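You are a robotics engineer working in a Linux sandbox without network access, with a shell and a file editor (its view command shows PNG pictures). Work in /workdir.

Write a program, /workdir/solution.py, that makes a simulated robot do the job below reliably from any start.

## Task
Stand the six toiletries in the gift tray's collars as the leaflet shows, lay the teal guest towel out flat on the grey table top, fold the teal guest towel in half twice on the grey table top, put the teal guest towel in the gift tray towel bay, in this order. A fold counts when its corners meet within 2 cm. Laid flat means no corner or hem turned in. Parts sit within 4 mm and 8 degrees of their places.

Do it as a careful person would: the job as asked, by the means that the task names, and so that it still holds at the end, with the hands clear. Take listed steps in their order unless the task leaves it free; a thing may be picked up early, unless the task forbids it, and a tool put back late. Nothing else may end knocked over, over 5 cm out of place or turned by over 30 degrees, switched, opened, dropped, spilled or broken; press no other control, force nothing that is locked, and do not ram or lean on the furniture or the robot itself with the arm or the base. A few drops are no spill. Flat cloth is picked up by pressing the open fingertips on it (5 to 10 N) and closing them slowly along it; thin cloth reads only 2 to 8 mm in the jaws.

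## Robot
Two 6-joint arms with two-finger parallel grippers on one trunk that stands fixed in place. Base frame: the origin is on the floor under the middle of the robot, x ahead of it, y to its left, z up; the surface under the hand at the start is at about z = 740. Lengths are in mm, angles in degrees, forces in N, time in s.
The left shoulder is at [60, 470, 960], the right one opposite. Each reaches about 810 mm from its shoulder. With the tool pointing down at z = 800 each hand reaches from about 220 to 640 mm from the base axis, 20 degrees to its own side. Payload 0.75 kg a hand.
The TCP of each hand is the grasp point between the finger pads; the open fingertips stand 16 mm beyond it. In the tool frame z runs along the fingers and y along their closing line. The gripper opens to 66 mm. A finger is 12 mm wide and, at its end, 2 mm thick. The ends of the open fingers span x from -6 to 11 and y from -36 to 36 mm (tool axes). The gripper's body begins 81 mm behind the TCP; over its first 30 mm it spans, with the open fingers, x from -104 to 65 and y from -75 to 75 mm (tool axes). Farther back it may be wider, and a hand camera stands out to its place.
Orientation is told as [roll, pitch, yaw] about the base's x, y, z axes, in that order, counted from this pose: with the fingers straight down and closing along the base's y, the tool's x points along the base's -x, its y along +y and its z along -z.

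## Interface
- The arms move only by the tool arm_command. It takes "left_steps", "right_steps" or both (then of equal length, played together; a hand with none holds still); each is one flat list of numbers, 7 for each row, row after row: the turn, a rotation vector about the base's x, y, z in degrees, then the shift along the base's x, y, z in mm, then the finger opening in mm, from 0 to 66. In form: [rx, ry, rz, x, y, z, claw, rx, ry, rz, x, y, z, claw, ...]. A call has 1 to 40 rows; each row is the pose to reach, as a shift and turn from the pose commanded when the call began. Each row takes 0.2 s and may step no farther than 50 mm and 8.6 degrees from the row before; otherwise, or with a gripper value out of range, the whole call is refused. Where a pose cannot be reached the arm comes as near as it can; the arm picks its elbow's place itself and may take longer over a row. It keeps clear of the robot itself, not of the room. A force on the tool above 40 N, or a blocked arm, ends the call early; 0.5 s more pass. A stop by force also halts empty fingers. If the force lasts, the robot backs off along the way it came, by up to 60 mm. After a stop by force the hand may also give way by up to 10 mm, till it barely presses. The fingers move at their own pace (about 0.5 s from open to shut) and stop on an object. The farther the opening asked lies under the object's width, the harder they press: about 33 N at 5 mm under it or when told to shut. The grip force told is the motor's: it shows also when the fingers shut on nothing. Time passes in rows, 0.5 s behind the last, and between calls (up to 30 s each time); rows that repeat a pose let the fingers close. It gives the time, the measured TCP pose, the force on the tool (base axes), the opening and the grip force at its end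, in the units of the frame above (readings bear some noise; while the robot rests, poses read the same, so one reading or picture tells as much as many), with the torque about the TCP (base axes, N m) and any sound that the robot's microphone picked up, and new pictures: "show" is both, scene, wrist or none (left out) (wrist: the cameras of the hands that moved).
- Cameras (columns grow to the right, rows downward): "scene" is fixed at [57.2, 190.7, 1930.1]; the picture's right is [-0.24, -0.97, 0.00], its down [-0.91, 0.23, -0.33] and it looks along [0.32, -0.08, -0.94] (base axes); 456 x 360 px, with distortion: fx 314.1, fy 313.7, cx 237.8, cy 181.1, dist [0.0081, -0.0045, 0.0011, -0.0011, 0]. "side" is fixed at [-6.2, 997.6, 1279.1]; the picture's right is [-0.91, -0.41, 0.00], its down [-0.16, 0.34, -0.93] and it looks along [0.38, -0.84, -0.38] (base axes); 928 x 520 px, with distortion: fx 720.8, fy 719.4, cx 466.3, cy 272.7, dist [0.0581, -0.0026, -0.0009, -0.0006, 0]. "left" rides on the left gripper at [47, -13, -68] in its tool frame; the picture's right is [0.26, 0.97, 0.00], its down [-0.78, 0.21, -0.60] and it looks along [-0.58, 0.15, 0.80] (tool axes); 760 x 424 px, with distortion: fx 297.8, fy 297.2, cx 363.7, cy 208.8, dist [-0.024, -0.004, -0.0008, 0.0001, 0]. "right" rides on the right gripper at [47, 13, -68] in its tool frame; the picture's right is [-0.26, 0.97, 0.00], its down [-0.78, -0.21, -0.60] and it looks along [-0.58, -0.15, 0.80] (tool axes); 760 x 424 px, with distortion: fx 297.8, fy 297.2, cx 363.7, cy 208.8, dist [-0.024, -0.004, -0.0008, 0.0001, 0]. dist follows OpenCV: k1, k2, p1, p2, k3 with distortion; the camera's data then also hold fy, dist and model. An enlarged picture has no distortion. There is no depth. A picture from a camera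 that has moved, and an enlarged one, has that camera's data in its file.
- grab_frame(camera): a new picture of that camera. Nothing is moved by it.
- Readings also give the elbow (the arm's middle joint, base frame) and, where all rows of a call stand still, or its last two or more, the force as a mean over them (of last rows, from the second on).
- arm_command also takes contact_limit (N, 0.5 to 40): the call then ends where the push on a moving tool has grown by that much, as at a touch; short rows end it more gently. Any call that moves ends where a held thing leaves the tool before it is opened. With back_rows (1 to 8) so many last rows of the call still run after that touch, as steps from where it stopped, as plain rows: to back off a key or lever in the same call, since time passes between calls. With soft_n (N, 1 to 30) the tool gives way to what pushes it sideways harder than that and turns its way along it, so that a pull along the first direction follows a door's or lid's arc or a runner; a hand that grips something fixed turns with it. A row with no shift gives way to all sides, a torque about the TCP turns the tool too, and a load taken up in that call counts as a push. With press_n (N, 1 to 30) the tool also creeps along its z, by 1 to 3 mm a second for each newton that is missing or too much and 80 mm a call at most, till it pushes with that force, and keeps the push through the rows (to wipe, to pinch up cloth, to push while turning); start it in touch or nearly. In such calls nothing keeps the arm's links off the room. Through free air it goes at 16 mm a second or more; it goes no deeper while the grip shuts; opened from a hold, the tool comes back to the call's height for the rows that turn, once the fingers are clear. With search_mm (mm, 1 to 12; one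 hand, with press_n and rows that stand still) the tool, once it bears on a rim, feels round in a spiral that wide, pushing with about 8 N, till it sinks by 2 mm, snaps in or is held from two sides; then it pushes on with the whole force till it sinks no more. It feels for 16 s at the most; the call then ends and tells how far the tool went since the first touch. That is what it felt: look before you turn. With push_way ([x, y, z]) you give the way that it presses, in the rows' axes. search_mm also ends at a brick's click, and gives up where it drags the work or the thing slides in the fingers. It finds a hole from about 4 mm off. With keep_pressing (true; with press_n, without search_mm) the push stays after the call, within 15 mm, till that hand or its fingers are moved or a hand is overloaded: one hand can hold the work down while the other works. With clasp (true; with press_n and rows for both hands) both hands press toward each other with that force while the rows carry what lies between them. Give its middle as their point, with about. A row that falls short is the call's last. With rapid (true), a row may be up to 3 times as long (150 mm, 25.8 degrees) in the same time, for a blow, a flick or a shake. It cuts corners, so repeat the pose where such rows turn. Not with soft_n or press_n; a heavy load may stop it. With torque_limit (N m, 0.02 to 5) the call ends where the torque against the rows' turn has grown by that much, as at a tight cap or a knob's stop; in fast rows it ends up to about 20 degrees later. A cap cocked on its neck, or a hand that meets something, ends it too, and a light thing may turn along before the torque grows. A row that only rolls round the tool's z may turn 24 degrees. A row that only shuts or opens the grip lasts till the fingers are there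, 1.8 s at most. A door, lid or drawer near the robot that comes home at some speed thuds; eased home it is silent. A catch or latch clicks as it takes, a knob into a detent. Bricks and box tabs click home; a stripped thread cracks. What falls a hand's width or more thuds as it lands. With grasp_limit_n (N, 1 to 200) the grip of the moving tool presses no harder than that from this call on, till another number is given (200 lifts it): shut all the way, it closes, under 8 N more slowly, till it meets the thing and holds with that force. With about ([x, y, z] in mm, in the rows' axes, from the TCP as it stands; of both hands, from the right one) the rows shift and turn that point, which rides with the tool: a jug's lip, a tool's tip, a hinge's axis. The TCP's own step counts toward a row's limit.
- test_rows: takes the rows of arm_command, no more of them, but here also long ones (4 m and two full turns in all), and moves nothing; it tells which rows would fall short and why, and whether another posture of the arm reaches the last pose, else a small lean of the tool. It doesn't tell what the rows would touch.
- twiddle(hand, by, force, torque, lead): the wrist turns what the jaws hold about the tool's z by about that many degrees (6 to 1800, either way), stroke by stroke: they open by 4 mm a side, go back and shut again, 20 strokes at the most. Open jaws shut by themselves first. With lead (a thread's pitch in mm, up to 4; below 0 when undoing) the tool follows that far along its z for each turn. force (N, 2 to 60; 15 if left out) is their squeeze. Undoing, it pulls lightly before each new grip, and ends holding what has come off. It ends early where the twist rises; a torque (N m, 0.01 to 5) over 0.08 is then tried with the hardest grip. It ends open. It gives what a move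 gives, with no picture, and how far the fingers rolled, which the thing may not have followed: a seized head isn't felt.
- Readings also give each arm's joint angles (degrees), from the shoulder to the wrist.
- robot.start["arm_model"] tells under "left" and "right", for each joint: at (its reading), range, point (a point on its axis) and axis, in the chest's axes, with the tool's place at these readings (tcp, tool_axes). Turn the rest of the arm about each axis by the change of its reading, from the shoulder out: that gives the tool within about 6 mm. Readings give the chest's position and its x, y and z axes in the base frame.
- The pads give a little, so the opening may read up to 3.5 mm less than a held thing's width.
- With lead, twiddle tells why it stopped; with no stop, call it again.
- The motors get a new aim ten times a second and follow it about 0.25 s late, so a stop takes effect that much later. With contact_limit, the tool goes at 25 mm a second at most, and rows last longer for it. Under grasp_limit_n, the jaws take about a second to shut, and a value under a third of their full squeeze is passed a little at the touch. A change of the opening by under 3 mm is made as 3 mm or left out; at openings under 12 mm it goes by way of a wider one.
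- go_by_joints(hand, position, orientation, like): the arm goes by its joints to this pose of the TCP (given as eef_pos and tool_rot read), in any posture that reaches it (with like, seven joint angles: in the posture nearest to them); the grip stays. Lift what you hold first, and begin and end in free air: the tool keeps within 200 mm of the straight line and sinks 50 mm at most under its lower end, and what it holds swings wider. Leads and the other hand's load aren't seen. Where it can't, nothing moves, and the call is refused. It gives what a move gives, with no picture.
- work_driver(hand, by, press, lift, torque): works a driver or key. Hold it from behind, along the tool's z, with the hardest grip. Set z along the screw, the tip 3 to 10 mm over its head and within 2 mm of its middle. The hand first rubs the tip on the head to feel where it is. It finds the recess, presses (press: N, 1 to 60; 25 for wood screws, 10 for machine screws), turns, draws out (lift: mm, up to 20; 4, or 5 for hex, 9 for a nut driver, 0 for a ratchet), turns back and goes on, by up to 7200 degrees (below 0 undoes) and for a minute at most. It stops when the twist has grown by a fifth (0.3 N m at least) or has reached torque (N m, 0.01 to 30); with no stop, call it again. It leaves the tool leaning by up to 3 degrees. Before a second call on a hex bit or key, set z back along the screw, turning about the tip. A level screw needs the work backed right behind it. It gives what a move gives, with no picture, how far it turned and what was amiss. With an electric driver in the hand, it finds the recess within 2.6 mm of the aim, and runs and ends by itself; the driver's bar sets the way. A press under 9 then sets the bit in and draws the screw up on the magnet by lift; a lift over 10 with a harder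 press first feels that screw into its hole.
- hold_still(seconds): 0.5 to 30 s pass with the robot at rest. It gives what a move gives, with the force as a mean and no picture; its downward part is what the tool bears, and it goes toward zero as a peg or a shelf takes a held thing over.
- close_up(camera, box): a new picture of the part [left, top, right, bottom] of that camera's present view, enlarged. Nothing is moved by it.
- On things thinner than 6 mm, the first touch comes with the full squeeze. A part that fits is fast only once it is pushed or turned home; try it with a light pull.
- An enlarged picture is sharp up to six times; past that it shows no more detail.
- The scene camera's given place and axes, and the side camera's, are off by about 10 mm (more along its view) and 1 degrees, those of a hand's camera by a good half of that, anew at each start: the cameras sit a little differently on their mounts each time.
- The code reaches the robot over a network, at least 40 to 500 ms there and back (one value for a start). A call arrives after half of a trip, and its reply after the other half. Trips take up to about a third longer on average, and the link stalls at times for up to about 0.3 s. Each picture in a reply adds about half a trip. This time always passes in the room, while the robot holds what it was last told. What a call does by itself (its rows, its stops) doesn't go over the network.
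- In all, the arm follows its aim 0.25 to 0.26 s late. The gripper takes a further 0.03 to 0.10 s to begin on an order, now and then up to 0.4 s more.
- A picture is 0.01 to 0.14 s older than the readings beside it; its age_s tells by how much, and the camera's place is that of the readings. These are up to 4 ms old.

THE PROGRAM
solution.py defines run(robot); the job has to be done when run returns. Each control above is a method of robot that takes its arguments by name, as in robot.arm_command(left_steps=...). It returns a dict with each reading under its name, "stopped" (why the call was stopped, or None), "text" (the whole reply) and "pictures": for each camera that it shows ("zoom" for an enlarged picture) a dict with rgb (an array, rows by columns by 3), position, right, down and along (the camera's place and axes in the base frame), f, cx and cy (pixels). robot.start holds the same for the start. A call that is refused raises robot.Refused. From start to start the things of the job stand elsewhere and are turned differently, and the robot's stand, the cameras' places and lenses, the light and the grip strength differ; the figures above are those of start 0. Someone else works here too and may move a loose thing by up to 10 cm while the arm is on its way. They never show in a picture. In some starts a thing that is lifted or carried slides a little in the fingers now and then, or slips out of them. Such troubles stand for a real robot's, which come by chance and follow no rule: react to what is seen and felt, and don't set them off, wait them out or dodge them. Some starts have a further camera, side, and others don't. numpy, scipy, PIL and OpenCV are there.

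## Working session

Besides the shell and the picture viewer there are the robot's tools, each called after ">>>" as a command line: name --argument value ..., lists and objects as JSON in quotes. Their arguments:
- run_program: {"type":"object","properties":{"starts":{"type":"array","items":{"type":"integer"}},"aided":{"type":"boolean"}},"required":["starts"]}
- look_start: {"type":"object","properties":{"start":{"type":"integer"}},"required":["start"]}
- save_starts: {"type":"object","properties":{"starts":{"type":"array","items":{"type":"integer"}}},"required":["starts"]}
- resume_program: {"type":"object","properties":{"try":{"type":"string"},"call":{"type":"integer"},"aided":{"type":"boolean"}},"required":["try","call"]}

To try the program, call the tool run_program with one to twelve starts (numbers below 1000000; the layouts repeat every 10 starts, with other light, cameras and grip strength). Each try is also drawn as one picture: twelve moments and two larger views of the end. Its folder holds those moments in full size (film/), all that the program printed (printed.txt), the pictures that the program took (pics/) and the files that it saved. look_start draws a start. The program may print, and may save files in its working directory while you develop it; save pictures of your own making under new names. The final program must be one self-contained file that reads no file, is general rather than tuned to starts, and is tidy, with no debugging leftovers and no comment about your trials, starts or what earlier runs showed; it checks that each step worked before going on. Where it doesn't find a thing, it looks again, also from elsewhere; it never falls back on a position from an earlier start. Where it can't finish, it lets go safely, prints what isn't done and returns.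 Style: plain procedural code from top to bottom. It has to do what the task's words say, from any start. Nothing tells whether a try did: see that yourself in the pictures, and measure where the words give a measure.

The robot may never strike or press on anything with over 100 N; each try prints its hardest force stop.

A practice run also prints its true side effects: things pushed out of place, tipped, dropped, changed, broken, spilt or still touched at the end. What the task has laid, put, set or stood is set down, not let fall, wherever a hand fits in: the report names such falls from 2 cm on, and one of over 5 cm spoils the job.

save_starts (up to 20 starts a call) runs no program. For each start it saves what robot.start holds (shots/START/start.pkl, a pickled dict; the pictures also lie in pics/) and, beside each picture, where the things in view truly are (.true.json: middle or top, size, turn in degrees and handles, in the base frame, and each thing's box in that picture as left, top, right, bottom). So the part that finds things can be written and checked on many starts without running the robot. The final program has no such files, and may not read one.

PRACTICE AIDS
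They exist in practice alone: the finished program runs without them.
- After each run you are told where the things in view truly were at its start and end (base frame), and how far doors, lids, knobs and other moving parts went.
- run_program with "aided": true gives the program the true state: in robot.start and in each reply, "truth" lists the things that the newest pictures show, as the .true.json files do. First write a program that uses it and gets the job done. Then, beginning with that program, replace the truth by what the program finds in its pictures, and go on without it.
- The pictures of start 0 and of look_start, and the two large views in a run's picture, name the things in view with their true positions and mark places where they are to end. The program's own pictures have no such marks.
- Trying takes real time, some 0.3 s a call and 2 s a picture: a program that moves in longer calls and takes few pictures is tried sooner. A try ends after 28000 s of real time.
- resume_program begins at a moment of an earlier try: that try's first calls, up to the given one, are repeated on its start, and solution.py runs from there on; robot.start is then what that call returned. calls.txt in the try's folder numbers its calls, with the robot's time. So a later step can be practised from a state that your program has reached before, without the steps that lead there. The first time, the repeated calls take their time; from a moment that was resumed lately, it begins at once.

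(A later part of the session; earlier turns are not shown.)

```bash
cd /workdir && cat src/f_survey.py src/g_items.py
```

```text
# ---------------------------------------------------------------- taking stock

def find_tray():
    """Find the tray roughly, with the scene camera or else with the right hand's."""
    for name in ("scene", "right"):
        view = look(name)
        guess = search_tray(view)
        if guess is not None:
            S["tray"] = guess
            return
    for y in (-400, -100):
        go("right", (np.array([300.0, y, 1100]), attitude(facing("right", np.array([300.0, y, 0])))))
        guess = search_tray(look("right"))
        if guess is not None:
            S["tray"] = guess
            return
    raise GiveUp("the gift tray is nowhere to be seen")


def viewpoints(hand, count):
    """Poses of the hand that see the tray and differ in their joints as much as they can."""
    middle, poses = S["tray"][0], []
    for yaw, tilt, roll in block(np.arange(-120, 81, 20), np.arange(-25, 46, 14), (-30, -15, 0, 15, 30)):
        for distance in (300, 380) if hand == "right" else (460, 530, 600, 680, 760):
            pose = pose_to_see(hand, middle, attitude(yaw, tilt, roll), distance)
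            corners = np.r_[placed(pose, PALM_CORNERS), [pose[0]]]
            low, high = corners.min(0), corners.max(0)
            behind_tray = high[0] > middle[0] + TRAY_HALF and low[2] < 1060
            free = (low > ([90, -640, 890] if hand == "right" else [90, -150, 920])).all() and not behind_tray
            if free and slack(hand, pose) > 8 and abs(read_joints(hand, pose)[5]) < 115:
                poses.append(pose)
    if len(poses) < count:
        raise GiveUp("the %s hand cannot look at the tray" % hand)
    q = np.array([read_joints(hand, pose) for pose in poses]) * [1, 1, 1, 1, 1, 0.6]
    chosen = [int(np.linalg.norm(q - q.mean(0), axis=1).argmin())]
    while len(chosen) < count:
        chosen.append(int(np.linalg.norm(q[:, None] - q[chosen], axis=2).min(1).argmax()))
    return [poses[i] for i in chosen[:1] + sorted(chosen[1:], key=lambda i: q[i, 5])]


def agree_on_tray(views):
    """Calibrate from these views of the tray; tells whether enough of each hand's agree."""
    for doubt in (60, 5):
        guesses = [as_taken(view, S["tray"]) if doubt < 10 else S["tray"] for view in views]
        fits = [fit_tray(view, guess, doubt) for view, guess in zip(views, guesses)]
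        sightings = [(view, pose, firmness) for view, (pose, share, firmness) in zip(views, fits) if share > 0.35]
        if not sightings:
            return False
        misfits = calibrate(sightings)
    agreeing = [view["name"] for (view, _, _), misfit in zip(sightings, misfits) if misfit < 6]
    return all(agreeing.count(hand) >= 6 for hand in HANDS)


def learn_the_rig():
    """Look at the tray from many poses and work out where the hands and the cameras really are."""
    for _ in range(3):
        find_tray()
        views = []
        for hand in ("right", "left"):
            whole = []
            for number, pose in enumerate(viewpoints(hand, 8)):
                travel(hand, pose, pace=42)
                if number in (0, 4):
                    whole.append(look(hand))
                    learn_balance(whole[-1])
                if hand == "right" and number == 0:
                    sides = [chain(S["tray"], (np.zeros(3), turn(Z * yaw))) for yaw in (0, 90, 180, 270)]
                    S["tray"] = max(sides, key=lambda side: fit_tray(whole[0], side, 60)[1])
                if hand == "left" and number == 0:
                    views.append(look("scene", tray_points(90)))
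                views.append(look(hand, tray_points(60)))
            S["camera"][hand]["fingers"] = find_fingers(hand, whole)[0]
            park(hand)
        if agree_on_tray(views):
            return
    raise GiveUp("the cameras do not agree on where the tray is")


def overview(hand, number=0):
    """A picture of the table from high over it; the numbers give different standpoints."""
    x, y, yaw, tilt = ((-110, 330, -25, -5), (-110, 150, -30, 0), (-60, 480, -5, -12), (-130, 220, 20, -5),
                       (-40, 250, -60, -10))[number % 5]
    goal = np.array([S["tray"][0][0] + x, SIDE[hand] * y, 1070]), attitude(SIDE[hand] * yaw, tilt)
    travel(hand, goal, pace=42)
    return look(hand)


def note_heap(views):
    """Keep the crumpled towel as points to stay clear of."""
    cloth = towel_map(views, TABLE + 15, 10.0)
    cells = np.argwhere(cloth)
    heights = np.minimum(8 + 12 * cv2.distanceTransform(cloth.astype(np.uint8), cv2.DIST_L2, 3)[cloth], 65)
    if len(cells) > 50:
        S["heap"] = np.c_[MAP_LOW + 10.0 * cells, TABLE + heights]


def note_items(views, names):
    """Keep the rough places of those of the items that the views show somewhere new."""
    for name in names:
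        seen = [(view, *found) for view in views for found in glimpses(view, name)[:2]]
        known, best = S["item"].get(name), 0.15
        if known is not None and any(length((place - middle_of(name, known))[:2]) < 35 for _, place, _ in seen):
            continue
        for view, place, pixels in seen:
            pose, share = recognise(view, name, place, pixels)
            witnesses = sum(length(place - other) < 35 for _, other, _ in seen) - 1
            ruled_out = sum(other == name and length((place - spot)[:2]) < 25 for other, spot in S["ruled out"])
            merit = (share + 0.3 * witnesses + 0.1 * standing(pose) + 0.05 * np.log(len(pixels) / 8)) / (1 + ruled_out)
            if merit > best:
                S["item"][name], best = pose, merit


def take_stock():
    """Find the leaflet, the towel and the toiletries."""
    views = [look("scene", block((150, 900), (-400, 600), (TABLE,))), overview("right", 1)]
    park("right")
    for number in range(1, 6):
        views.append(overview("left", number))
        if number > 1:
            S["leaflet"] = S["leaflet"] or search_leaflet(views)
            note_items(views[1:], [name for name in ITEMS if name not in S["item"]])
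            if S["leaflet"] and len(S["item"]) == len(ITEMS):
                break
    note_items(views, [name for name in ITEMS if name not in S["item"]])
    note_heap(views)


# ---------------------------------------------------------------- handling the toiletries

FEELERS = np.array([[0, 0, 0], [-1.8, 0, 0], [1.8, 0, 0], [0, 1.5, 0], [0, -1.5, 0], [0, 0, 0], [-3.4, 0, 0],
                    [3.4, 0, 0], [-1.8, 1.3, 0], [1.8, -1.3, 0], [-1.8, -1.3, 0], [1.8, 1.3, 0]])  # aims after a miss


def span(name, pose, axes):
    """The item's width between the fingers of a hand with these axes."""
    return float(np.ptp(item_points(name) @ pose[1].T @ axes[:, 1]))


def gape(name, pose, axes):
    return min(66.0, span(name, pose, axes) + 26)


def hover(name, pose, hand_at):
    """The pose from which the hand comes down on the item, and sees it."""
    point, axes = hand_at
    clear = max(placed(pose, item_points(name))[:, 2].max() + 20, TABLE + 85)
    return point - unit(axes[:, 2] - Z) * (clear - point[2]) / -unit(axes[:, 2] - Z)[2] + 12 * axes[:, 0], axes


def reach_cost(hand, name, pose, hand_at, points):
    """How awkward it is for the open hand to be on the item like this; None if it cannot be."""
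    spare = min(slack(hand, hand_at), slack(hand, hover(name, pose, hand_at)))
    if spare < 3 or min(trunk_gap(hand, hand_at), trunk_gap(hand, hover(name, pose, hand_at))) < -10:
        return None
    boxes = hand_boxes(None, gape(name, pose, hand_at[1]))
    room = min(clearance(here, boxes, points) for here in (hand_at, hover(name, pose, hand_at)))
    if room < 3 or clearance(hand_at, [(boxes[0][0], PALM)], S["heap"]) < 3:
        return None
    failures = sum(length(step_between(hand_at, other)) < 25 for other in S["failed poses"])
    return (abs(read_joints(hand, hand_at)[5]) / 60 + max(0, 25 - room) / 5 + max(0, 15 - spare) / 6 + 6 * failures
            + max(0, 15 - clearance(hand_at, boxes, S["heap"])) / 5 + max(0, 15 - trunk_gap(hand, hand_at)) / 8)


def by_towel(name, pose):
    return (np.linalg.norm((S["heap"] - pose[0])[:, :2], axis=1) < ITEMS[name]["size"][0] / 2 + 30).any()


def grasps(hand, name, pose):
    """The poses in which the hand can take the item, as (cost, pose), the best first."""
    item, options = ITEMS[name], []
    if abs(pose[1][2, 2]) > 0.9:
        yaws = [(yaw, 0) for yaw in range(0, 360, 15)]
        if name == "soap":
            yaws = [(bearing(pose[1][:, 0]) + yaw, 7 * bool(yaw % 180)) for yaw in range(0, 360, 90)]
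        height = min(item["size"][2] - 12, 55) if by_towel(name, pose) else item["grip"]
        pad = middle_of(name, pose) + Z * (height + 6 - item["size"][2] / 2)
        tilts = ((20, 0), (8, 1), (32, 1.5)) if pose[1][2, 2] > 0 else ((45, 0), (30, 2))
        options = [(pad, attitude(yaw, tilt), cost + more) for yaw, more in yaws for tilt, cost in tilts]
    else:
        pad, head = placed(pose, Z * max(0.62 * item["size"][2], 33)), bearing(pose[1][:, 2])
        pad[2] = max(pad[2], placed(pose, item_points(name))[:, 2].min() + 12)
        options = [(pad, attitude(head + about, tilt), cost) for about, tilt, cost in
                   ((180, 45, 0), (0, -35, 0), (0, -25, 3), (180, 20, 12), (180, 0, 12), (0, 0, 12), (0, 20, 12))]
    found, points = [], obstacles(name, heap=False)
    for pad, axes, extra in options:
        hand_at = pad + 6 * axes[:, 2], axes
        cost = reach_cost(hand, name, pose, hand_at, points)
        if cost is not None:
            found.append((cost + extra, hand_at))
    return sorted(found, key=lambda entry: entry[0])


def around(name, pose, margin):
    half = np.array(ITEMS[name]["size"]) / 2 + margin
    return placed(pose, block((-half[0], half[0]), (-half[1], half[1]), (-margin / 2, 2 * half[2] - margin)))


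def hidden_by_items(view, but):
    """The pixels that items nearer to the camera than the one named may hide."""
    mask, eye = np.zeros(view["size"][::-1], bool), view["pose"][0]
    for name, pose in S["item"].items():
        in_front = but is None or length(pose[0] - eye) < length(S["item"][but][0] - eye)
        if name != but and in_front and ((around(name, pose, 0) - eye) @ view["pose"][1][:, 2]).max() > 30:
            mask |= grown(hull_mask(view, placed(pose, item_points(name))), 2 * scale_at(view, pose[0]))
    return mask


def examine(hand, name):
    """Look closely at the item where it is thought to be, or else around; tells whether it was made out."""
    known = S["item"][name]
    view = look(hand, around(name, known, 22))
    pose, share = fit_item(view, name, known, 8, [0.5, 0.5, 10, 8, 8, 2] if standing(known) else [3, 3, 10, 8, 8, 4],
                           hidden_by_items(view, name))
    if share < 0.55:
        view = look(hand)
        for lift in (0, 18, 36):
            if share < 0.55:
                fits = [recognise(view, name, place + lift * Z, pixels) for place, pixels in glimpses(view, name)[:2]]
                pose, share = max(fits + [(pose, share)], key=lambda fit: fit[1] - 0.003 * abs(fit[0][0][2] - TABLE))
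    if share > 0.25:
        S["item"][name] = band_down(view, pose) if name == "soap" else pose
    return share > 0.45


def feel_grip(hand, view):
    """Measure in the view how the held item now sits in the fingers; tells whether it was made out."""
    name, grip = S["held"][hand]
    here = hand_pose(hand)
    pose, match = track_face(view, name, chain(here, grip), S["face"], here)
    if match > 0.35:
        S["held"][hand] = name, chain(inverse(here), pose)
        S["item"][name] = pose
    return match > 0.35


def still_holding(hand):
    """Whether the item is still between the fingers; if not, it is noted as lost."""
    name, grip = S["held"][hand]
    S["item"][name] = chain(hand_pose(hand), grip)
    if abs(opening(hand) + 1.5 - span(name, grip, np.eye(3))) < 6:
        return True
    del S["held"][hand]
    del S["item"][name]
    set_claws({hand: 66})
    return False


def upright(pose):
    return pose[0], turn(Z * bearing(pose[1][:, 0]))


def squared(name, grip):
    """The item's pose in the hand once the pads have squared and centred it."""
    up = unit(grip[1][:, 2] * [1, 0, 1])
    broadside = name == "soap" and abs(grip[1][1, 0]) > 0.7
    return (middle_of(name, grip) * [1, 0, 1] - up * ITEMS[name]["size"][2] / 2,
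            np.c_[np.cross(Y, up), Y, up] @ turn(Z * 90 * broadside))


def approach(hand, name):
    """Hover over the item until it is where it was thought to be; gives the pose to take it in, or None."""
    for _ in range(4):
        options = grasps(hand, name, S["item"][name])
        if not options:
            return None
        aimed_at, goal = S["item"][name], options[0][1]
        S["arm"][hand]["claw"] = gape(name, aimed_at, goal[1])
        travel(hand, hover(name, aimed_at, goal), pace=40)
        if length(hand_pose(hand)[0] - hover(name, aimed_at, goal)[0]) > 20:
            S["failed poses"].append(goal)
        seen = examine(hand, name)
        change = step_between(aimed_at, S["item"][name])
        like = [option for _, option in grasps(hand, name, S["item"][name])
                if length(turn_of(option[1] @ goal[1].T)) < 16]
        if seen and like and length(change[3:]) < 12 and length(change[:2]) < 10:
            return min(like, key=lambda option: length(turn_of(option[1] @ goal[1].T)))
    S["ruled out"].append((name, middle_of(name, S["item"].pop(name))))
    return None


def pick(hand, name):
    """Take the item and lift it a little; tells whether the hand has it."""
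    goal = approach(hand, name)
    if goal is None:
        return False
    settle({hand: hover(name, S["item"][name], goal)}, within=3)
    stopped = go(hand, goal, pace=14)
    settle({hand: goal}, within=2.5)
    pose, share = fit_item(look(hand, around(name, S["item"][name], 15)), name, S["item"][name], 5, [0.3, 0.3, 5, 4, 4, 1])
    off = (middle_of(name, pose) - middle_of(name, S["item"][name])) @ goal[1]
    if stopped or length(hand_pose(hand)[0] - goal[0]) > 7:
        S["failed poses"].append(goal)
    elif share > 0.35 and abs(off[0]) < 3.5 and abs(off[1]) < 6:
        gaping = S["arm"][hand]["claw"]
        set_claws({hand: 0}, rows=7)
        here = hand_pose(hand)
        grip = squared(name, chain(inverse(here), upright(pose) if standing(pose) else pose))
        with_cloth = opening(hand) > span(name, grip, np.eye(3)) - 0.6
        if not (with_cloth and by_towel(name, pose)):
            S["held"][hand], S["face"] = (name, grip), face_of(look(hand), name, chain(here, grip))
            go(hand, shifted(hand, 35 * Z), pace=18)
            return still_holding(hand)
        S["failed poses"].append(goal)
        set_claws({hand: gaping}, rows=4)
    go(hand, hover(name, pose, hand_pose(hand)), pace=20)
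    return False


def let_go(hand):
    """Open the fingers and draw them off the item."""
    name, grip = S["held"].pop(hand)
    here = hand_pose(hand)
    pose = S["item"][name] = chain(here, grip)
    set_claws({hand: min(66, opening(hand) + 17)}, rows=4)
    go(hand, hover(name, pose, here), pace=20)


def carry(hand, item_goal):
    """Take the held item to the pose; tells whether it is still held."""
    travel(hand, chain(item_goal, inverse(S["held"][hand][1])), pace=30)
    return still_holding(hand)


def free_spots(name, radius):
    """Bare places on the table, those first that both hands reach well and that have room around them."""
    near = S["tray"][0][0] - TRAY_HALF
    spots = block(np.arange(near + 10, near + 330, 15), np.arange(-300, 450, 15), (TABLE,))
    taken = np.r_[obstacles(name), placed(S["tray"], block(*[np.arange(-120, 121, 40)] * 2, (0,)))]
    room = np.array([np.linalg.norm(taken[:, :2] - spot[:2], axis=1).min() for spot in spots])
    reach = np.max([np.linalg.norm((spots - S["arm"][hand]["shoulder"])[:, :2], axis=1) for hand in HANDS], axis=0)
    merit = np.minimum(room, 70) - 0.6 * np.maximum(reach - 590, 0) - 0.5 * np.maximum(max(near + 40, 290) - spots[:, 0], 0)
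    return [spots[i] for i in np.argsort(-merit) if room[i] > radius + 14]


def set_down(hand):
    """Stand the held item on the table, or else lay it there, in such a way that the right hand can take it."""
    name, grip = S["held"][hand]
    points, best = obstacles(name, heap=False), (np.inf, None)
    stands_at = bearing(-grip[1][::-2, 2])
    tilts = [(wrap(stands_at + more), 15 * bool(more)) for more in (0, 90, -90) if abs(wrap(stands_at + more)) < 80]
    for rank, spot in enumerate(free_spots(name, ITEMS[name]["size"][0 if abs(stands_at) < 50 else 2] / 2)[::2]):
        if best[0] < 3 + rank / 3:
            break
        for tilt, extra in tilts:
            onward = None
            for yaw in range(0, 360, 15):
                axes = attitude(yaw, tilt) @ grip[1]
                pose = spot - at(middle_of(name, (0, axes)), (item_points(name) @ axes[2]).min()), axes
                cost = reach_cost(hand, name, pose, chain(pose, inverse(grip)), points)
                if cost is not None and cost + extra + rank / 3 < best[0]:
                    if onward is None or name == "soap" or extra:
                        onward = min([entry[0] for entry in grasps("right", name, pose)] + [30])
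                    best = min(best, (cost + extra + onward + rank / 3, pose), key=lambda entry: entry[0])
    if best[1] is None:
        raise GiveUp("there is no room to set the %s down" % name)
    point, axes = best[1]
    if not carry(hand, (point + 40 * Z, axes)):
        return
    feel_grip(hand, look(hand))
    for height in (30, 21, 13, 5, -2):
        if go(hand, chain((point + height * Z, axes), inverse(S["held"][hand][1])), pace=5) or force(hand)[2] > 9:
            break
    if still_holding(hand):
        let_go(hand)
        S["item"][name] = at(S["item"][name][0], point[2]), axes


def collar_pose(name, height=0.0):
    """The pose of an item that stands in its collar, or that high over it."""
    return chain(S["tray"], (np.array([COLLAR_ROW, COLLARS[S["collar"][name]][0], TRAY_FLOOR + height]), turn(Z * 90)))


def follow_tray(view, doubt, firmly=False):
    """Take the tray's pose from the view; tells whether it was made out, and if asked, firmly both ways."""
    hidden = hidden_by_items(view, None) | grown(tint(view["rgb"], TEAL, 2.0) > 0.06, 3)
    best = fit_tray(view, S["tray"], 0, hidden)
    for shift in (0 * Y, 6 * Y, -6 * Y, 14 * Y, -14 * Y):
        if best[1] < 0.88:
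            other = fit_tray(view, chain(S["tray"], (shift, np.eye(3))), doubt, hidden)
            best = other if other[1] > best[1] + 0.04 else best
    pose, share, firmness = best
    if share < 0.58 or (firmly and np.diag(np.linalg.inv(firmness + np.diag([4] * 3 + [0.04] * 3)))[3:5].max() > 0.5):
        return False
    S["tray"] = pose
    S["item"].update({name: collar_pose(name) for name in S["packed"]})
    return True


def regain_tray():
    """Find the tray again from high above."""
    for yaw, aside in ((30, 0), (-20, 110), (70, -110), (10, -110), (50, 110)):
        axes = attitude(yaw, -5)
        travel("right", pose_to_see("right", S["tray"][0] + aside * axes[:, 1], axes, 440), pace=30)
        if "right" in S["held"] and not still_holding("right"):
            return
        view, last = look("right"), S["tray"]
        for guess in (last, search_tray(view) or last):
            S["tray"] = guess[0], turn(Z * wrap(bearing(guess[1][:, 0]) - bearing(last[1][:, 0]), 90)) @ last[1]
            if follow_tray(view, 30, firmly=True):
                return
        S["tray"] = last
    raise GiveUp("the gift tray is no longer to be seen")


def sight_collar(hand):
    """Hold the item beside its collar and measure the tray; gives the view, or None if the item was lost."""
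    name = S["held"][hand][0]
    for _ in range(3):
        for aside, firmly in (((20, -30, 0), True), ((25, -75, 0), True), ((-5, -50, 0), True), ((-30, 0, 0), False)):
            point, axes = collar_pose(name, 48)
            pose = point + S["tray"][1] @ aside, axes
            if clearance(chain(pose, inverse(S["held"][hand][1])), hand_boxes(hand, opening(hand)), obstacles()) > 3:
                if not carry(hand, pose):
                    return None
                view = look(hand)
                if follow_tray(view, 8, firmly):
                    return view
        regain_tray()
        if hand not in S["held"]:
            return None
    raise GiveUp("the collar of the %s cannot be seen" % name)


def lower_into_collar(hand, aside):
    """Bring the held item straight down into its collar, or back up if it meets the rim; tells whether it is in."""
    name, grip = S["held"][hand]

    def over_rim(height):
        return chain(chain(collar_pose(name, COLLAR_RIM - TRAY_FLOOR + height), (aside, np.eye(3))), inverse(grip))

    for _ in range(5):
        settle({hand: over_rim(12)}, within=1.2)
        go(hand, over_rim(5), pace=4)
        if length((chain(hand_pose(hand), grip)[0] - chain(over_rim(5), grip)[0])[:2]) < 1.2:
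            break
    free = max(force(hand)[2], 2)
    for height, lag, push in ((-5, 4, 3.5), (-11, 4.5, 5), (TRAY_FLOOR - COLLAR_RIM - 1, 7, 40)):
        go(hand, over_rim(height), pace=4)
        if hand_pose(hand)[0][2] - over_rim(height)[0][2] > lag or force(hand)[2] > free + push:
            go(hand, over_rim(20), pace=10)
            return False
    return True


def insert(hand):
    """Stand the held item in its collar, or else back on the table."""
    name, as_picked = S["held"][hand]
    for _ in range(7):
        view = sight_collar(hand)
        if view is None:
            return
        if not feel_grip(hand, view) or length(step_between(as_picked, S["held"][hand][1])[:3]) > 5:
            break
        go(hand, chain(collar_pose(name, 34), inverse(S["held"][hand][1])), pace=12)
        view, tray = look(hand), S["tray"]
        if not still_holding(hand):
            return
        feel_grip(hand, view)
        if not follow_tray(view, 3) or length(S["tray"][0] - tray[0]) > 5:
            continue
        S["tray"] = nudged(tray, step_between(tray, S["tray"]) / 2)
        home = lower_into_collar(hand, FEELERS[S["misses"].count(name) % len(FEELERS)])
        if not still_holding(hand):
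            return
        if home:
            let_go(hand)
            return
        S["misses"].append(name)
    set_down(hand)


def seated(view, name):
    """Whether the view shows the item standing in its collar."""
    place = collar_pose(name)
    collar = placed(place, np.r_[ITEMS[name]["body"] * [1.4, 1.4, 0], ITEMS[name]["body"] * [1.4, 1.4, 0] + 19 * Z])
    hidden = hull_mask(view, collar) | hull_mask(view, placed(S["tray"], block((DIVIDER + 4,), (-140, 140), (0, 31))))
    pose, share = fit_item(view, name, place, 3, [1.5, 1.5, 2, 2, 2, 2], hidden)
    top = Z * ITEMS[name]["size"][2]
    return share > 0.4 and length(placed(pose, top) - placed(place, top)) < 5


def check_collars(names):
    """Look at the row of collars from over the towel bay, and note which of these items stand in theirs."""
    doubtful = list(names)
    for yaw, distance in ((15, 210), (-15, 240), (35, 190)):
        middle = np.mean([collar_pose(name, 30)[0] for name in doubtful], axis=0)
        axes = attitude(bearing(S["tray"][1][:, 0]) + yaw, 5)
        travel("right", raised(pose_to_see("right", middle, axes, distance), TABLE + 120), pace=30)
        view = look("right")
        if not follow_tray(view, 8):
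            regain_tray()
            continue
        doubtful = [name for name in doubtful if not seated(look("right", around(name, collar_pose(name), 15)), name)]
        if not doubtful:
            break
    for name in names:
        if name in S["packed"]:
            S["packed"].remove(name)
        if name not in doubtful:
            S["packed"].append(name)
            S["item"][name] = collar_pose(name)


def search_item(name):
    """Look for a lost item from ever new standpoints."""
    for number in range(10):
        hand = HANDS[number % 2]
        park(HANDS[1 - number % 2])
        note_items([overview(hand, number // 2)], [name])
        if name in S["item"]:
            return
    raise GiveUp("the %s is nowhere to be seen" % name)


def pack(name):
    """Bring one toiletry into its collar, by way of the table's middle if the right hand cannot reach it."""
    for _ in range(12):
        if name not in S["item"]:
            search_item(name)
        pose = S["item"][name]
        costs = {hand: min([entry[0] for entry in grasps(hand, name, pose)] + [np.inf]) for hand in HANDS}
        hand = "right" if costs["right"] < min(costs["left"] + 5, np.inf) else "left"
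        if costs[hand] == np.inf:
            S["ruled out"].append((name, middle_of(name, S["item"].pop(name))))
            continue
        if hand == "left":
            park("right")
        else:
            view = overview("left")
            note_items([view], [other for other in ITEMS if other not in S["packed"] and other != name])
        if not pick(hand, name):
            continue
        if hand == "left" or not standing(S["item"][name]) or opening(hand) > 46:
            set_down(hand)
            continue
        insert(hand)
        if name in S["item"] and length(S["item"][name][0] - collar_pose(name)[0]) < 15:
            check_collars([name])
            if name in S["packed"]:
                return
    raise GiveUp("the %s could not be stood in its collar" % name)
```

```bash
cd /workdir && cat exp/dev_tail.py exp/e7.py exp/w9.py exp/w12.py mk.py tl.sh dev.py sub.py; ls; ls tries 2>/dev/null | tail -5
```

```text
# ======== development only
import pickle, time, traceback, sys
np.set_printoptions(suppress=True, linewidth=200, precision=1)
TRUE = {}
NAMES={'bath foam':'small bath foam bottle','soap':'rose soap carton','shower gel':'small shower gel bottle','bath oil':'bath oil vial','lip balm':'lip balm stick','body butter':'body butter jar','towel':'teal guest towel','tray':'gift tray','leaflet':'gift set leaflet'}
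def log(*a):
    with open('log.txt','a') as f: f.write(' '.join(str(x) for x in a)+'\n')
def true(name): return TRUE.get(NAMES.get(name,name))
class Proxy:
    def __init__(s,robot):
        s.r=robot; s.start=robot.start; s.Refused=robot.Refused; s.n=0; s.t0=time.time(); s.note(robot.start)
    def note(s,r):
        for t in r.get('truth') or []: TRUE[t['name']]=t
    def __getattr__(s,k):
        def call(**a):
            r=getattr(s.r,k)(**a); s.n+=1; s.note(r)
            f=sys._getframe(1); chain_=[]
            while f and len(chain_)<5 and f.f_code.co_name!='run': chain_.append(f.f_code.co_name); f=f.f_back
            who='<'.join(c for c in chain_ if c not in('command','go','<dictcomp>','<listcomp>'))
            if k=='arm_command':
                S['reply']=r
                log(f"#{s.n} t={r['time']:.0f} real={time.time()-s.t0:.0f} {who}",*[f"{h[0]} n={len(a[h+'_steps'])//7} {hand_pose(h)[0]} F={force(h)} o={opening(h)} g={r[h+'_grip_force']}" for h in HANDS if h+'_steps' in a],{x:y for x,y in a.items() if 'steps' not in x} or '',r['stopped'] or '',[l[:200] for l in r['text'].splitlines() if 'short' in l] or '',[l for l in r['text'].splitlines() if 'sound' in l.lower() or 'heard' in l.lower()] or '')
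            else: log(f"#{s.n} {k} {a.get('camera','')} {who}")
            return r
        return call
KEEP=[]
def keep(tag,view,**more):
    KEEP.append(dict({k:v for k,v in view.items() if k not in('rgb','raw')},tag=tag,u8=np.clip(view['raw'],0,255).astype(np.uint8),truth=dict(TRUE),n=S['robot'].n,**more))
def dump():
    pickle.dump((KEEP,{k:v for k,v in S.items() if k not in('robot','reply')}),open('keep.pkl','wb'))
def save_state(name):
    pickle.dump(dict({k:v for k,v in S.items() if k not in('robot','reply')},reply={k:v for k,v in S['reply'].items() if k!='pictures'}),open(name,'wb'))
def tpose(name):
    t=true(name); return np.r_[t['centre'],t['yaw'],t['tilt']] if t else None
def spy():
    G=globals(); fi,ft=fit_item,fit_tray
    def fit_item_(view,name,guess,doubt,spread,hidden=False):
        p,share=fi(view,name,guess,doubt,spread,hidden); who=sys._getframe(1).f_code.co_name
        if who not in('recognise','<listcomp>'):
            t=tpose(name)
            log(f'   fit {name} {who} share={share:.2f} step={step_between(guess,p)} mid={middle_of(name,p)} tilt={np.degrees(np.arccos(min(1,p[1][2,2]))):.1f} true={t}')
            keep(who,view,item=name,guess=guess,fit=p,share=share,held=dict(S['held']),tray=S['tray'],items=dict(S['item']),args=(doubt,spread))
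        return p,share
    def fit_tray_(view,guess,doubt,hidden=False):
        r=ft(view,guess,doubt,hidden); who=sys._getframe(1).f_code.co_name
        if who=='follow_tray': log(f'   tray share={r[1]:.2f} step={step_between(guess,r[0])} at={r[0][0]} {turn_of(r[0][1])} true={tpose("tray")}')
        return r
    tf=track_face
    def track_face_(view,name,guess,face,hand_at):
        p,m=tf(view,name,guess,face,hand_at); t=tpose(name); tt=true('tray')
        rel=placed(inverse(S['tray']),middle_of(name,p))-placed(inverse((at(tt['centre'],TABLE),turn(Z*(tt['yaw']+90)))),t[:3])
        log(f'   track {name} match={m:.2f} step={step_between(guess,p)} err_rel_tray={rel} true={t}')
        keep('track',view,item=name,guess=guess,fit=p,share=m,held=dict(S['held']),tray=S['tray'],items=dict(S['item']),face=face)
        return p,m
    G['fit_item'],G['fit_tray'],G['track_face']=fit_item_,fit_tray_,track_face_
def begin(robot):
    set_up_arms(robot); set_up_cameras(robot)
    S.update(leaflet=None,item={},heap=np.empty((0,3)),packed=[],collar={n:n for n in ITEMS}); S['ruled out']=[]; S['failed poses']=[]; S['misses']=[]
    learn_balance(view_of('scene',robot.start['pictures']['scene']))
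    learn_the_rig()
    log('tray',S['tray'][0],tpose('tray'))
    for h in HANDS: log(h,S['arm'][h]['offsets'],S['camera'][h]['error'])
    take_stock()
    log('leaflet',S['leaflet'] and (placed(S['leaflet'],96.5*X),bearing(S['leaflet'][1][:,0])-90),tpose('leaflet'))
    for n,p in S['item'].items(): log(n,middle_of(n,p),round(bearing(p[1][:,0])),standing(p),tpose(n))
import glob
def resume(robot):
    r=robot.start
    for f in sorted(glob.glob('/workdir/runs/*/state*.pkl'),reverse=True):
        try: s=pickle.load(open(f,'rb'))
        except Exception: continue
        p=s.get('reply',{})
        if abs(p.get('time',-9)-r['time'])<1.2 and all(length(np.array(p[h+'_eef_pos'])-r.get(h+'_eef_pos',p[h+'_eef_pos']))<3 for h in HANDS):
            S.update(s); S.update(robot=robot,reply=r if 'left_eef_pos' in r else p); robot.n=s.get('calls',0) or int(open(f.rsplit('/',1)[0]+'/calls.txt').read().splitlines()[-1].split()[0]); log('resumed',f); return
    raise RuntimeError('no state')
def mark(tag=''):
    S['calls']=S['robot'].n; save_state(f'state_{S["calls"]}.pkl'); log('MARK',tag,S['calls'])
def tc(fresh=True):
    if fresh: S['robot'].grab_frame(camera='scene')
    t=true('towel'); return np.array(t['own_corners'],float)
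def snap(tag,cam='scene'):
    v=look(cam,block((170,640),(-260,330),(TABLE,)) if cam=='scene' else None); keep(tag,v); t=true('towel')
    log('SNAP',tag,np.array(t['own_corners']).round().astype(int).tolist(),'open',t.get('lies_open'),'top',t.get('top_z')); return v
def side(tag,box=((180,560),(-80,330),(TABLE,TABLE+140))):
    if 'side' not in S['camera']:
        p=S['robot'].grab_frame(camera='side')['pictures']['side']
        S['camera']['side']=dict(given=camera_pose(p),error=np.zeros(6),lens=lens_of(p),balance=np.ones(3))
    v=look('side',block(*box)); keep(tag,v); t=true('towel')
    log('SNAP',tag,np.array(t['own_corners']).round().astype(int).tolist(),'open',t.get('lies_open'),'top',t.get('top_z')); return v
def shown(tag,views,loop):
    if not views: log("SHOW none"); return
    t=true('towel'); C=np.array(t['own_corners'],float); V=vertices(loop)
    KEEP.append(dict(tag=tag,map=[np.nan_to_num(from_above(v,np.where(behind_fingers(v)[...,None],np.float32(0),v['rgb']),(130,-330),(700,370),TABLE+3,1.5)).clip(0,255).astype(np.uint8) for v in views],loop=loop,V=V,C=C,n=S['robot'].n,towel=S['towel'],views=[dict({k:x for k,x in v.items() if k not in('rgb','raw')},u8=np.clip(v['raw'],0,255).astype(np.uint8)) for v in views]))
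    log('SHOW',tag,C.round().astype(int).tolist(),'open',t.get('lies_open'),'top',t.get('top_z'),'hems',[(round(h['length']),round(h['bulge'])) for h in hems_of(loop)])
def show(tag):
    views,loop=survey_towel(); KEEP[-1]['tag']=tag; return views,loop,vertices(loop)
def spy_cloth():
    G=globals(); sv=sight_vertex; lk=look; last={}; S.setdefault('laid',0)
    def look_(*a): last['v']=lk(*a); return last['v']
    def sight_vertex_(hand,vertex,*a):
        p=sv(hand,vertex,*a); C=tc(False); log('   sight',hand,vertex['point'],'->',p,'true',C[np.linalg.norm(C-vertex['point'],axis=1).argmin()])
        if CLOSE: keep('sight',last['v'],sets=[((vertex['point'] if p is None else p)+vertex['rim']+3*Z,(0,255,255))])
        return p
    su,pn,hg,tt,la=survey_towel,pinch,hang,take_tail,lift_abreast
    def survey_(*a):
        r=su(*a); shown('',*r); mark(); return r
    def pinch_0(goals,*a):
        log('   hold',[(h[0],p[0][:2].round().tolist(),round(bearing(-p[1][:,0])),round(np.degrees(np.arccos(-p[1][2,2])))) for h,p in goals.items()])
        if KEEP and 'map' in KEEP[-1] and 'hold' not in KEEP[-1]: KEEP[-1]['hold']=[p[0] for p in goals.values()]; KEEP[-1]['who']=[h[0].upper() for h in goals]
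        return pn(goals,*a)
    def hang_(hand):
        r=hg(hand); C=tc(False); p=hand_pose(hand)[0]; keep('hang %d'%r,last['v'])
        log('   hang',hand,r,'true',round(p[2]-C[:,2].min()),'from corners',np.linalg.norm(C-p,axis=1).round(),opening(hand)); return r
    def take_tail_(hand):
        v=lk(hand); keep('tail',v); return tt(hand)
    def lift_(*a):
        r=la(*a); C=tc(); log('   lifted',a,r,[np.linalg.norm(C-hand_pose(h)[0],axis=1).round().tolist() for h in HANDS]); return r
    G['look'],G['sight_vertex'],G['survey_towel'],G['pinch'],G['hang'],G['take_tail'],G['lift_abreast']=look_,sight_vertex_,survey_,pinch_0,hang_,take_tail_,lift_
CLOSE=False
def spreads():
    C=tc(False)[:,:2]; d=np.linalg.norm(C[:,None]-C,axis=2); return d
def shots_at(tag,hand,c,**more):
    s=SIDE[hand]
    for name,ax in (('top',attitude(-20*s,-26)),('end',attitude(-90*s,15)),('diag',attitude(-50*s,5))):
        p=pose_to_see(hand,c+np.array([10,-10*s,0]),ax,170)
        if slack(hand,p)<2 or trunk_gap(hand,p)<0 or clearance(p,hand_boxes(None,66),obstacles())<10: log('skip',name); continue
        travel(hand,p,pace=40); keep(tag+name,look(hand,c+block((-30,65),(-65*s,30*s),(0,))),corner=c,shot=True,**more)
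    go(hand,raised(hand_pose(hand),900),pace=40)
def corner_shots(tag,loop,hands):
    hems=sorted(hems_of(loop),key=lambda h:h['ends'][:,0].mean())
    if len(hems)!=4: return
    for hand in hands:
        shots_at(tag,hand,hems[0]['ends'][0 if hand=='left' else 1]+10*Z,hems=hems)
        if hand=='left': park(hand)
def spy_folds():
    G=globals(); pn,rl=pinch,release
    def pinch_(*a):
        r=pn(*a); log('   bites',r and [round(b[1]) for b in r.values()],[opening(h) for h in a[0]]); return r
    def release_(w,*a):
        if any(length(v)>0 for v in w.values()): log('   landed',[(hand_pose(h)[0].round().tolist(),opening(h)) for h in w],tc().round().astype(int).tolist())
        rl(w,*a)
    G['pinch'],G['release']=pinch_,release_
def towel_trial(cycles):
    for cycle in range(cycles+2):
        log('===== flatten'); loop=lay_flat()
        log('===== fold 1')
        if not fold_once(loop): continue
        loop=survey_towel()[1]; log('RES1',np.sort(spreads(),axis=1)[:,1].round().tolist()); corner_shots('f1',loop,HANDS)
        if len(hems_of(loop))!=4: continue
        log('===== fold 2')
        if not fold_again(loop): continue
        loop=survey_towel()[1]; log('RES2',spreads().max().round()); corner_shots('f2',loop,['right'])
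        if len(hems_of(loop))==4 and cycle>=cycles-1:
            log('===== bay'); r=put_in_bay(loop); log('BAY',r,tc().round().astype(int).tolist(),'RES3',spreads().max().round(),true('towel')['centre'],true('tray')['centre'])
            if r:
                mark('bay'); shots_at('bay','right',tc(False).mean(0),tray=S['tray'])
                travel('right',pose_to_see('right',placed(S['tray'],-35*X),attitude(0,-20),330),pace=40); keep('bayall',look('right',tray_points()),tray=S['tray']); park('right'); return
def run(robot):
    robot=Proxy(robot)
    try:
        begin(robot); S['towel']=at(S['heap'].mean(0),TABLE); S['dice']=np.random.default_rng(0)
        for n in ITEMS:
            log('=====',n); pack(n)
        S['heap']=np.empty((0,3)); spy_cloth(); spy_folds()
        towel_trial(2)
    except Exception: log(traceback.format_exc()); print('failed')
    log('END',robot.n); dump(); save_state('state.pkl')
def run(robot):
    robot=Proxy(robot)
    try:
        resume(robot); S.setdefault('dice',np.random.default_rng(0))
        if 'towel' not in S: S['towel']=at(S['heap'].mean(0),TABLE)
        S['heap']=np.empty((0,3)); spy_cloth(); spy_folds(); body(robot)
    except Exception: log(traceback.format_exc()); print('failed')
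    log('END',robot.n); dump()
def body(robot): towel_trial(2)
def body(robot):
    log('===== flatten'); loop=lay_flat()
import sys,glob
src=''.join(open(f).read() for f in sorted(glob.glob('/workdir/src/[a-z]_*.py')))
if len(sys.argv)>1: src+=open('/workdir/exp/dev_tail.py').read()+''.join(open(f).read() for f in sys.argv[1:] if f!='-')
compile(src,'solution.py','exec'); open('/workdir/solution.py','w').write(src); print(len(src.splitlines()),'lines')
#!/bin/bash
grep -v "grab_f\|close_up\|settle<" /workdir/runs/$1/log.txt | grep "${2:-.}" | sed -E "s/ real=[0-9]+//; s/ t=[0-9]+//; s/ +/ /g; s/move<//; s/<body//; s/\. / /g; s/ g=[0-9.]+//g; s/\{'press_n.*\}//" | cut -c1-${3:-170}
import pickle,types,sys,glob,time
exec(''.join(open(f).read() for f in sorted(glob.glob('/workdir/src/[a-y]_*.py'))))
np.set_printoptions(suppress=True,linewidth=200,precision=2)
def tr(r,name):
    for t in r.get('truth') or []:
        if t['name']==name: return t
def boot(start):
    rb=types.SimpleNamespace(start=start); set_up_arms(rb); set_up_cameras(rb); return rb
def draw(view,sets,k=1):
    im=np.clip(view['rgb'],0,255).astype(np.uint8)[...,::-1].copy()
    if k!=1: im=cv2.resize(im,None,fx=k,fy=k,interpolation=cv2.INTER_CUBIC)
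    for P,c in sets:
        if len(P)==0: continue
        for u in (project(view,P)+.5)*k-.5:
            if np.abs(u).max()<5000: cv2.circle(im,(int(u[0]*16),int(u[1]*16)),12,c,-1,cv2.LINE_AA,4)
    return im
from mont import mont
NAMES={'bath foam':'small bath foam bottle','soap':'rose soap carton','shower gel':'small shower gel bottle','bath oil':'bath oil vial','lip balm':'lip balm stick','body butter':'body butter jar','towel':'teal guest towel','tray':'gift tray','leaflet':'gift set leaflet'}
def load(run):
    K,s=pickle.load(open(f'/workdir/runs/{run}/keep.pkl','rb')); S.clear(); S.update(s)
    for k in K:
        k['raw']=k['u8'].astype(np.float32); k['rgb']=k['raw']*S['camera'][k['name']]['balance'].astype(np.float32)
    return K
import json
def state(run):
    S.clear(); S.update(pickle.load(open(f'/workdir/runs/{run}/state.pkl','rb')))
def pic(run,f,name=None,op=None):
    p=json.load(open(f'/workdir/runs/{run}/pics/{f}.json')); p['rgb']=cv2.imread(f'/workdir/runs/{run}/pics/{f}.png')[...,::-1].copy()
    v=view_of(name or f.split('_')[1],p)
    if op is not None: v['opening']=op
    return v
def sub(f,a,b):
    s=open(f).read(); assert s.count(a)==1,(f,a,s.count(a)); open(f,'w').write(s.replace(a,b))
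def cut(f,a,z,b):
    s=open(f).read(); i=s.index(a); j=s.index(z,i+1) if z else len(s); open(f,'w').write(s[:i]+b+s[j:])
an1.py
cal0.py
counter
dev.py
exp
kin.py
lastpic.py
lg.sh
mk.py
mont.py
pics
runs
shots
solution.py
src
st.py
start0
sub.py
sv.py
sv2.py
sv3.py
t1.py
t10.py
t11.py
t12.py
t13.py
t14.py
t15.py
t16.py
t17.py
t18.py
t19.py
t2.py
t20.py
t21.py
t22.py
t23.py
t24.py
t25.py
t26.py
t27.py
t28.py
t29.py
t3.py
t30.py
t31.py
t32.py
t33.py
t34.py
t35.py
t36.py
t37.py
t38.py
t39.py
t4.py
t40.py
t41.py
t42.py
t43.py
t5.py
t6.py
t7.py
t8.py
t9.py
tl.sh
v
vis0.py
```

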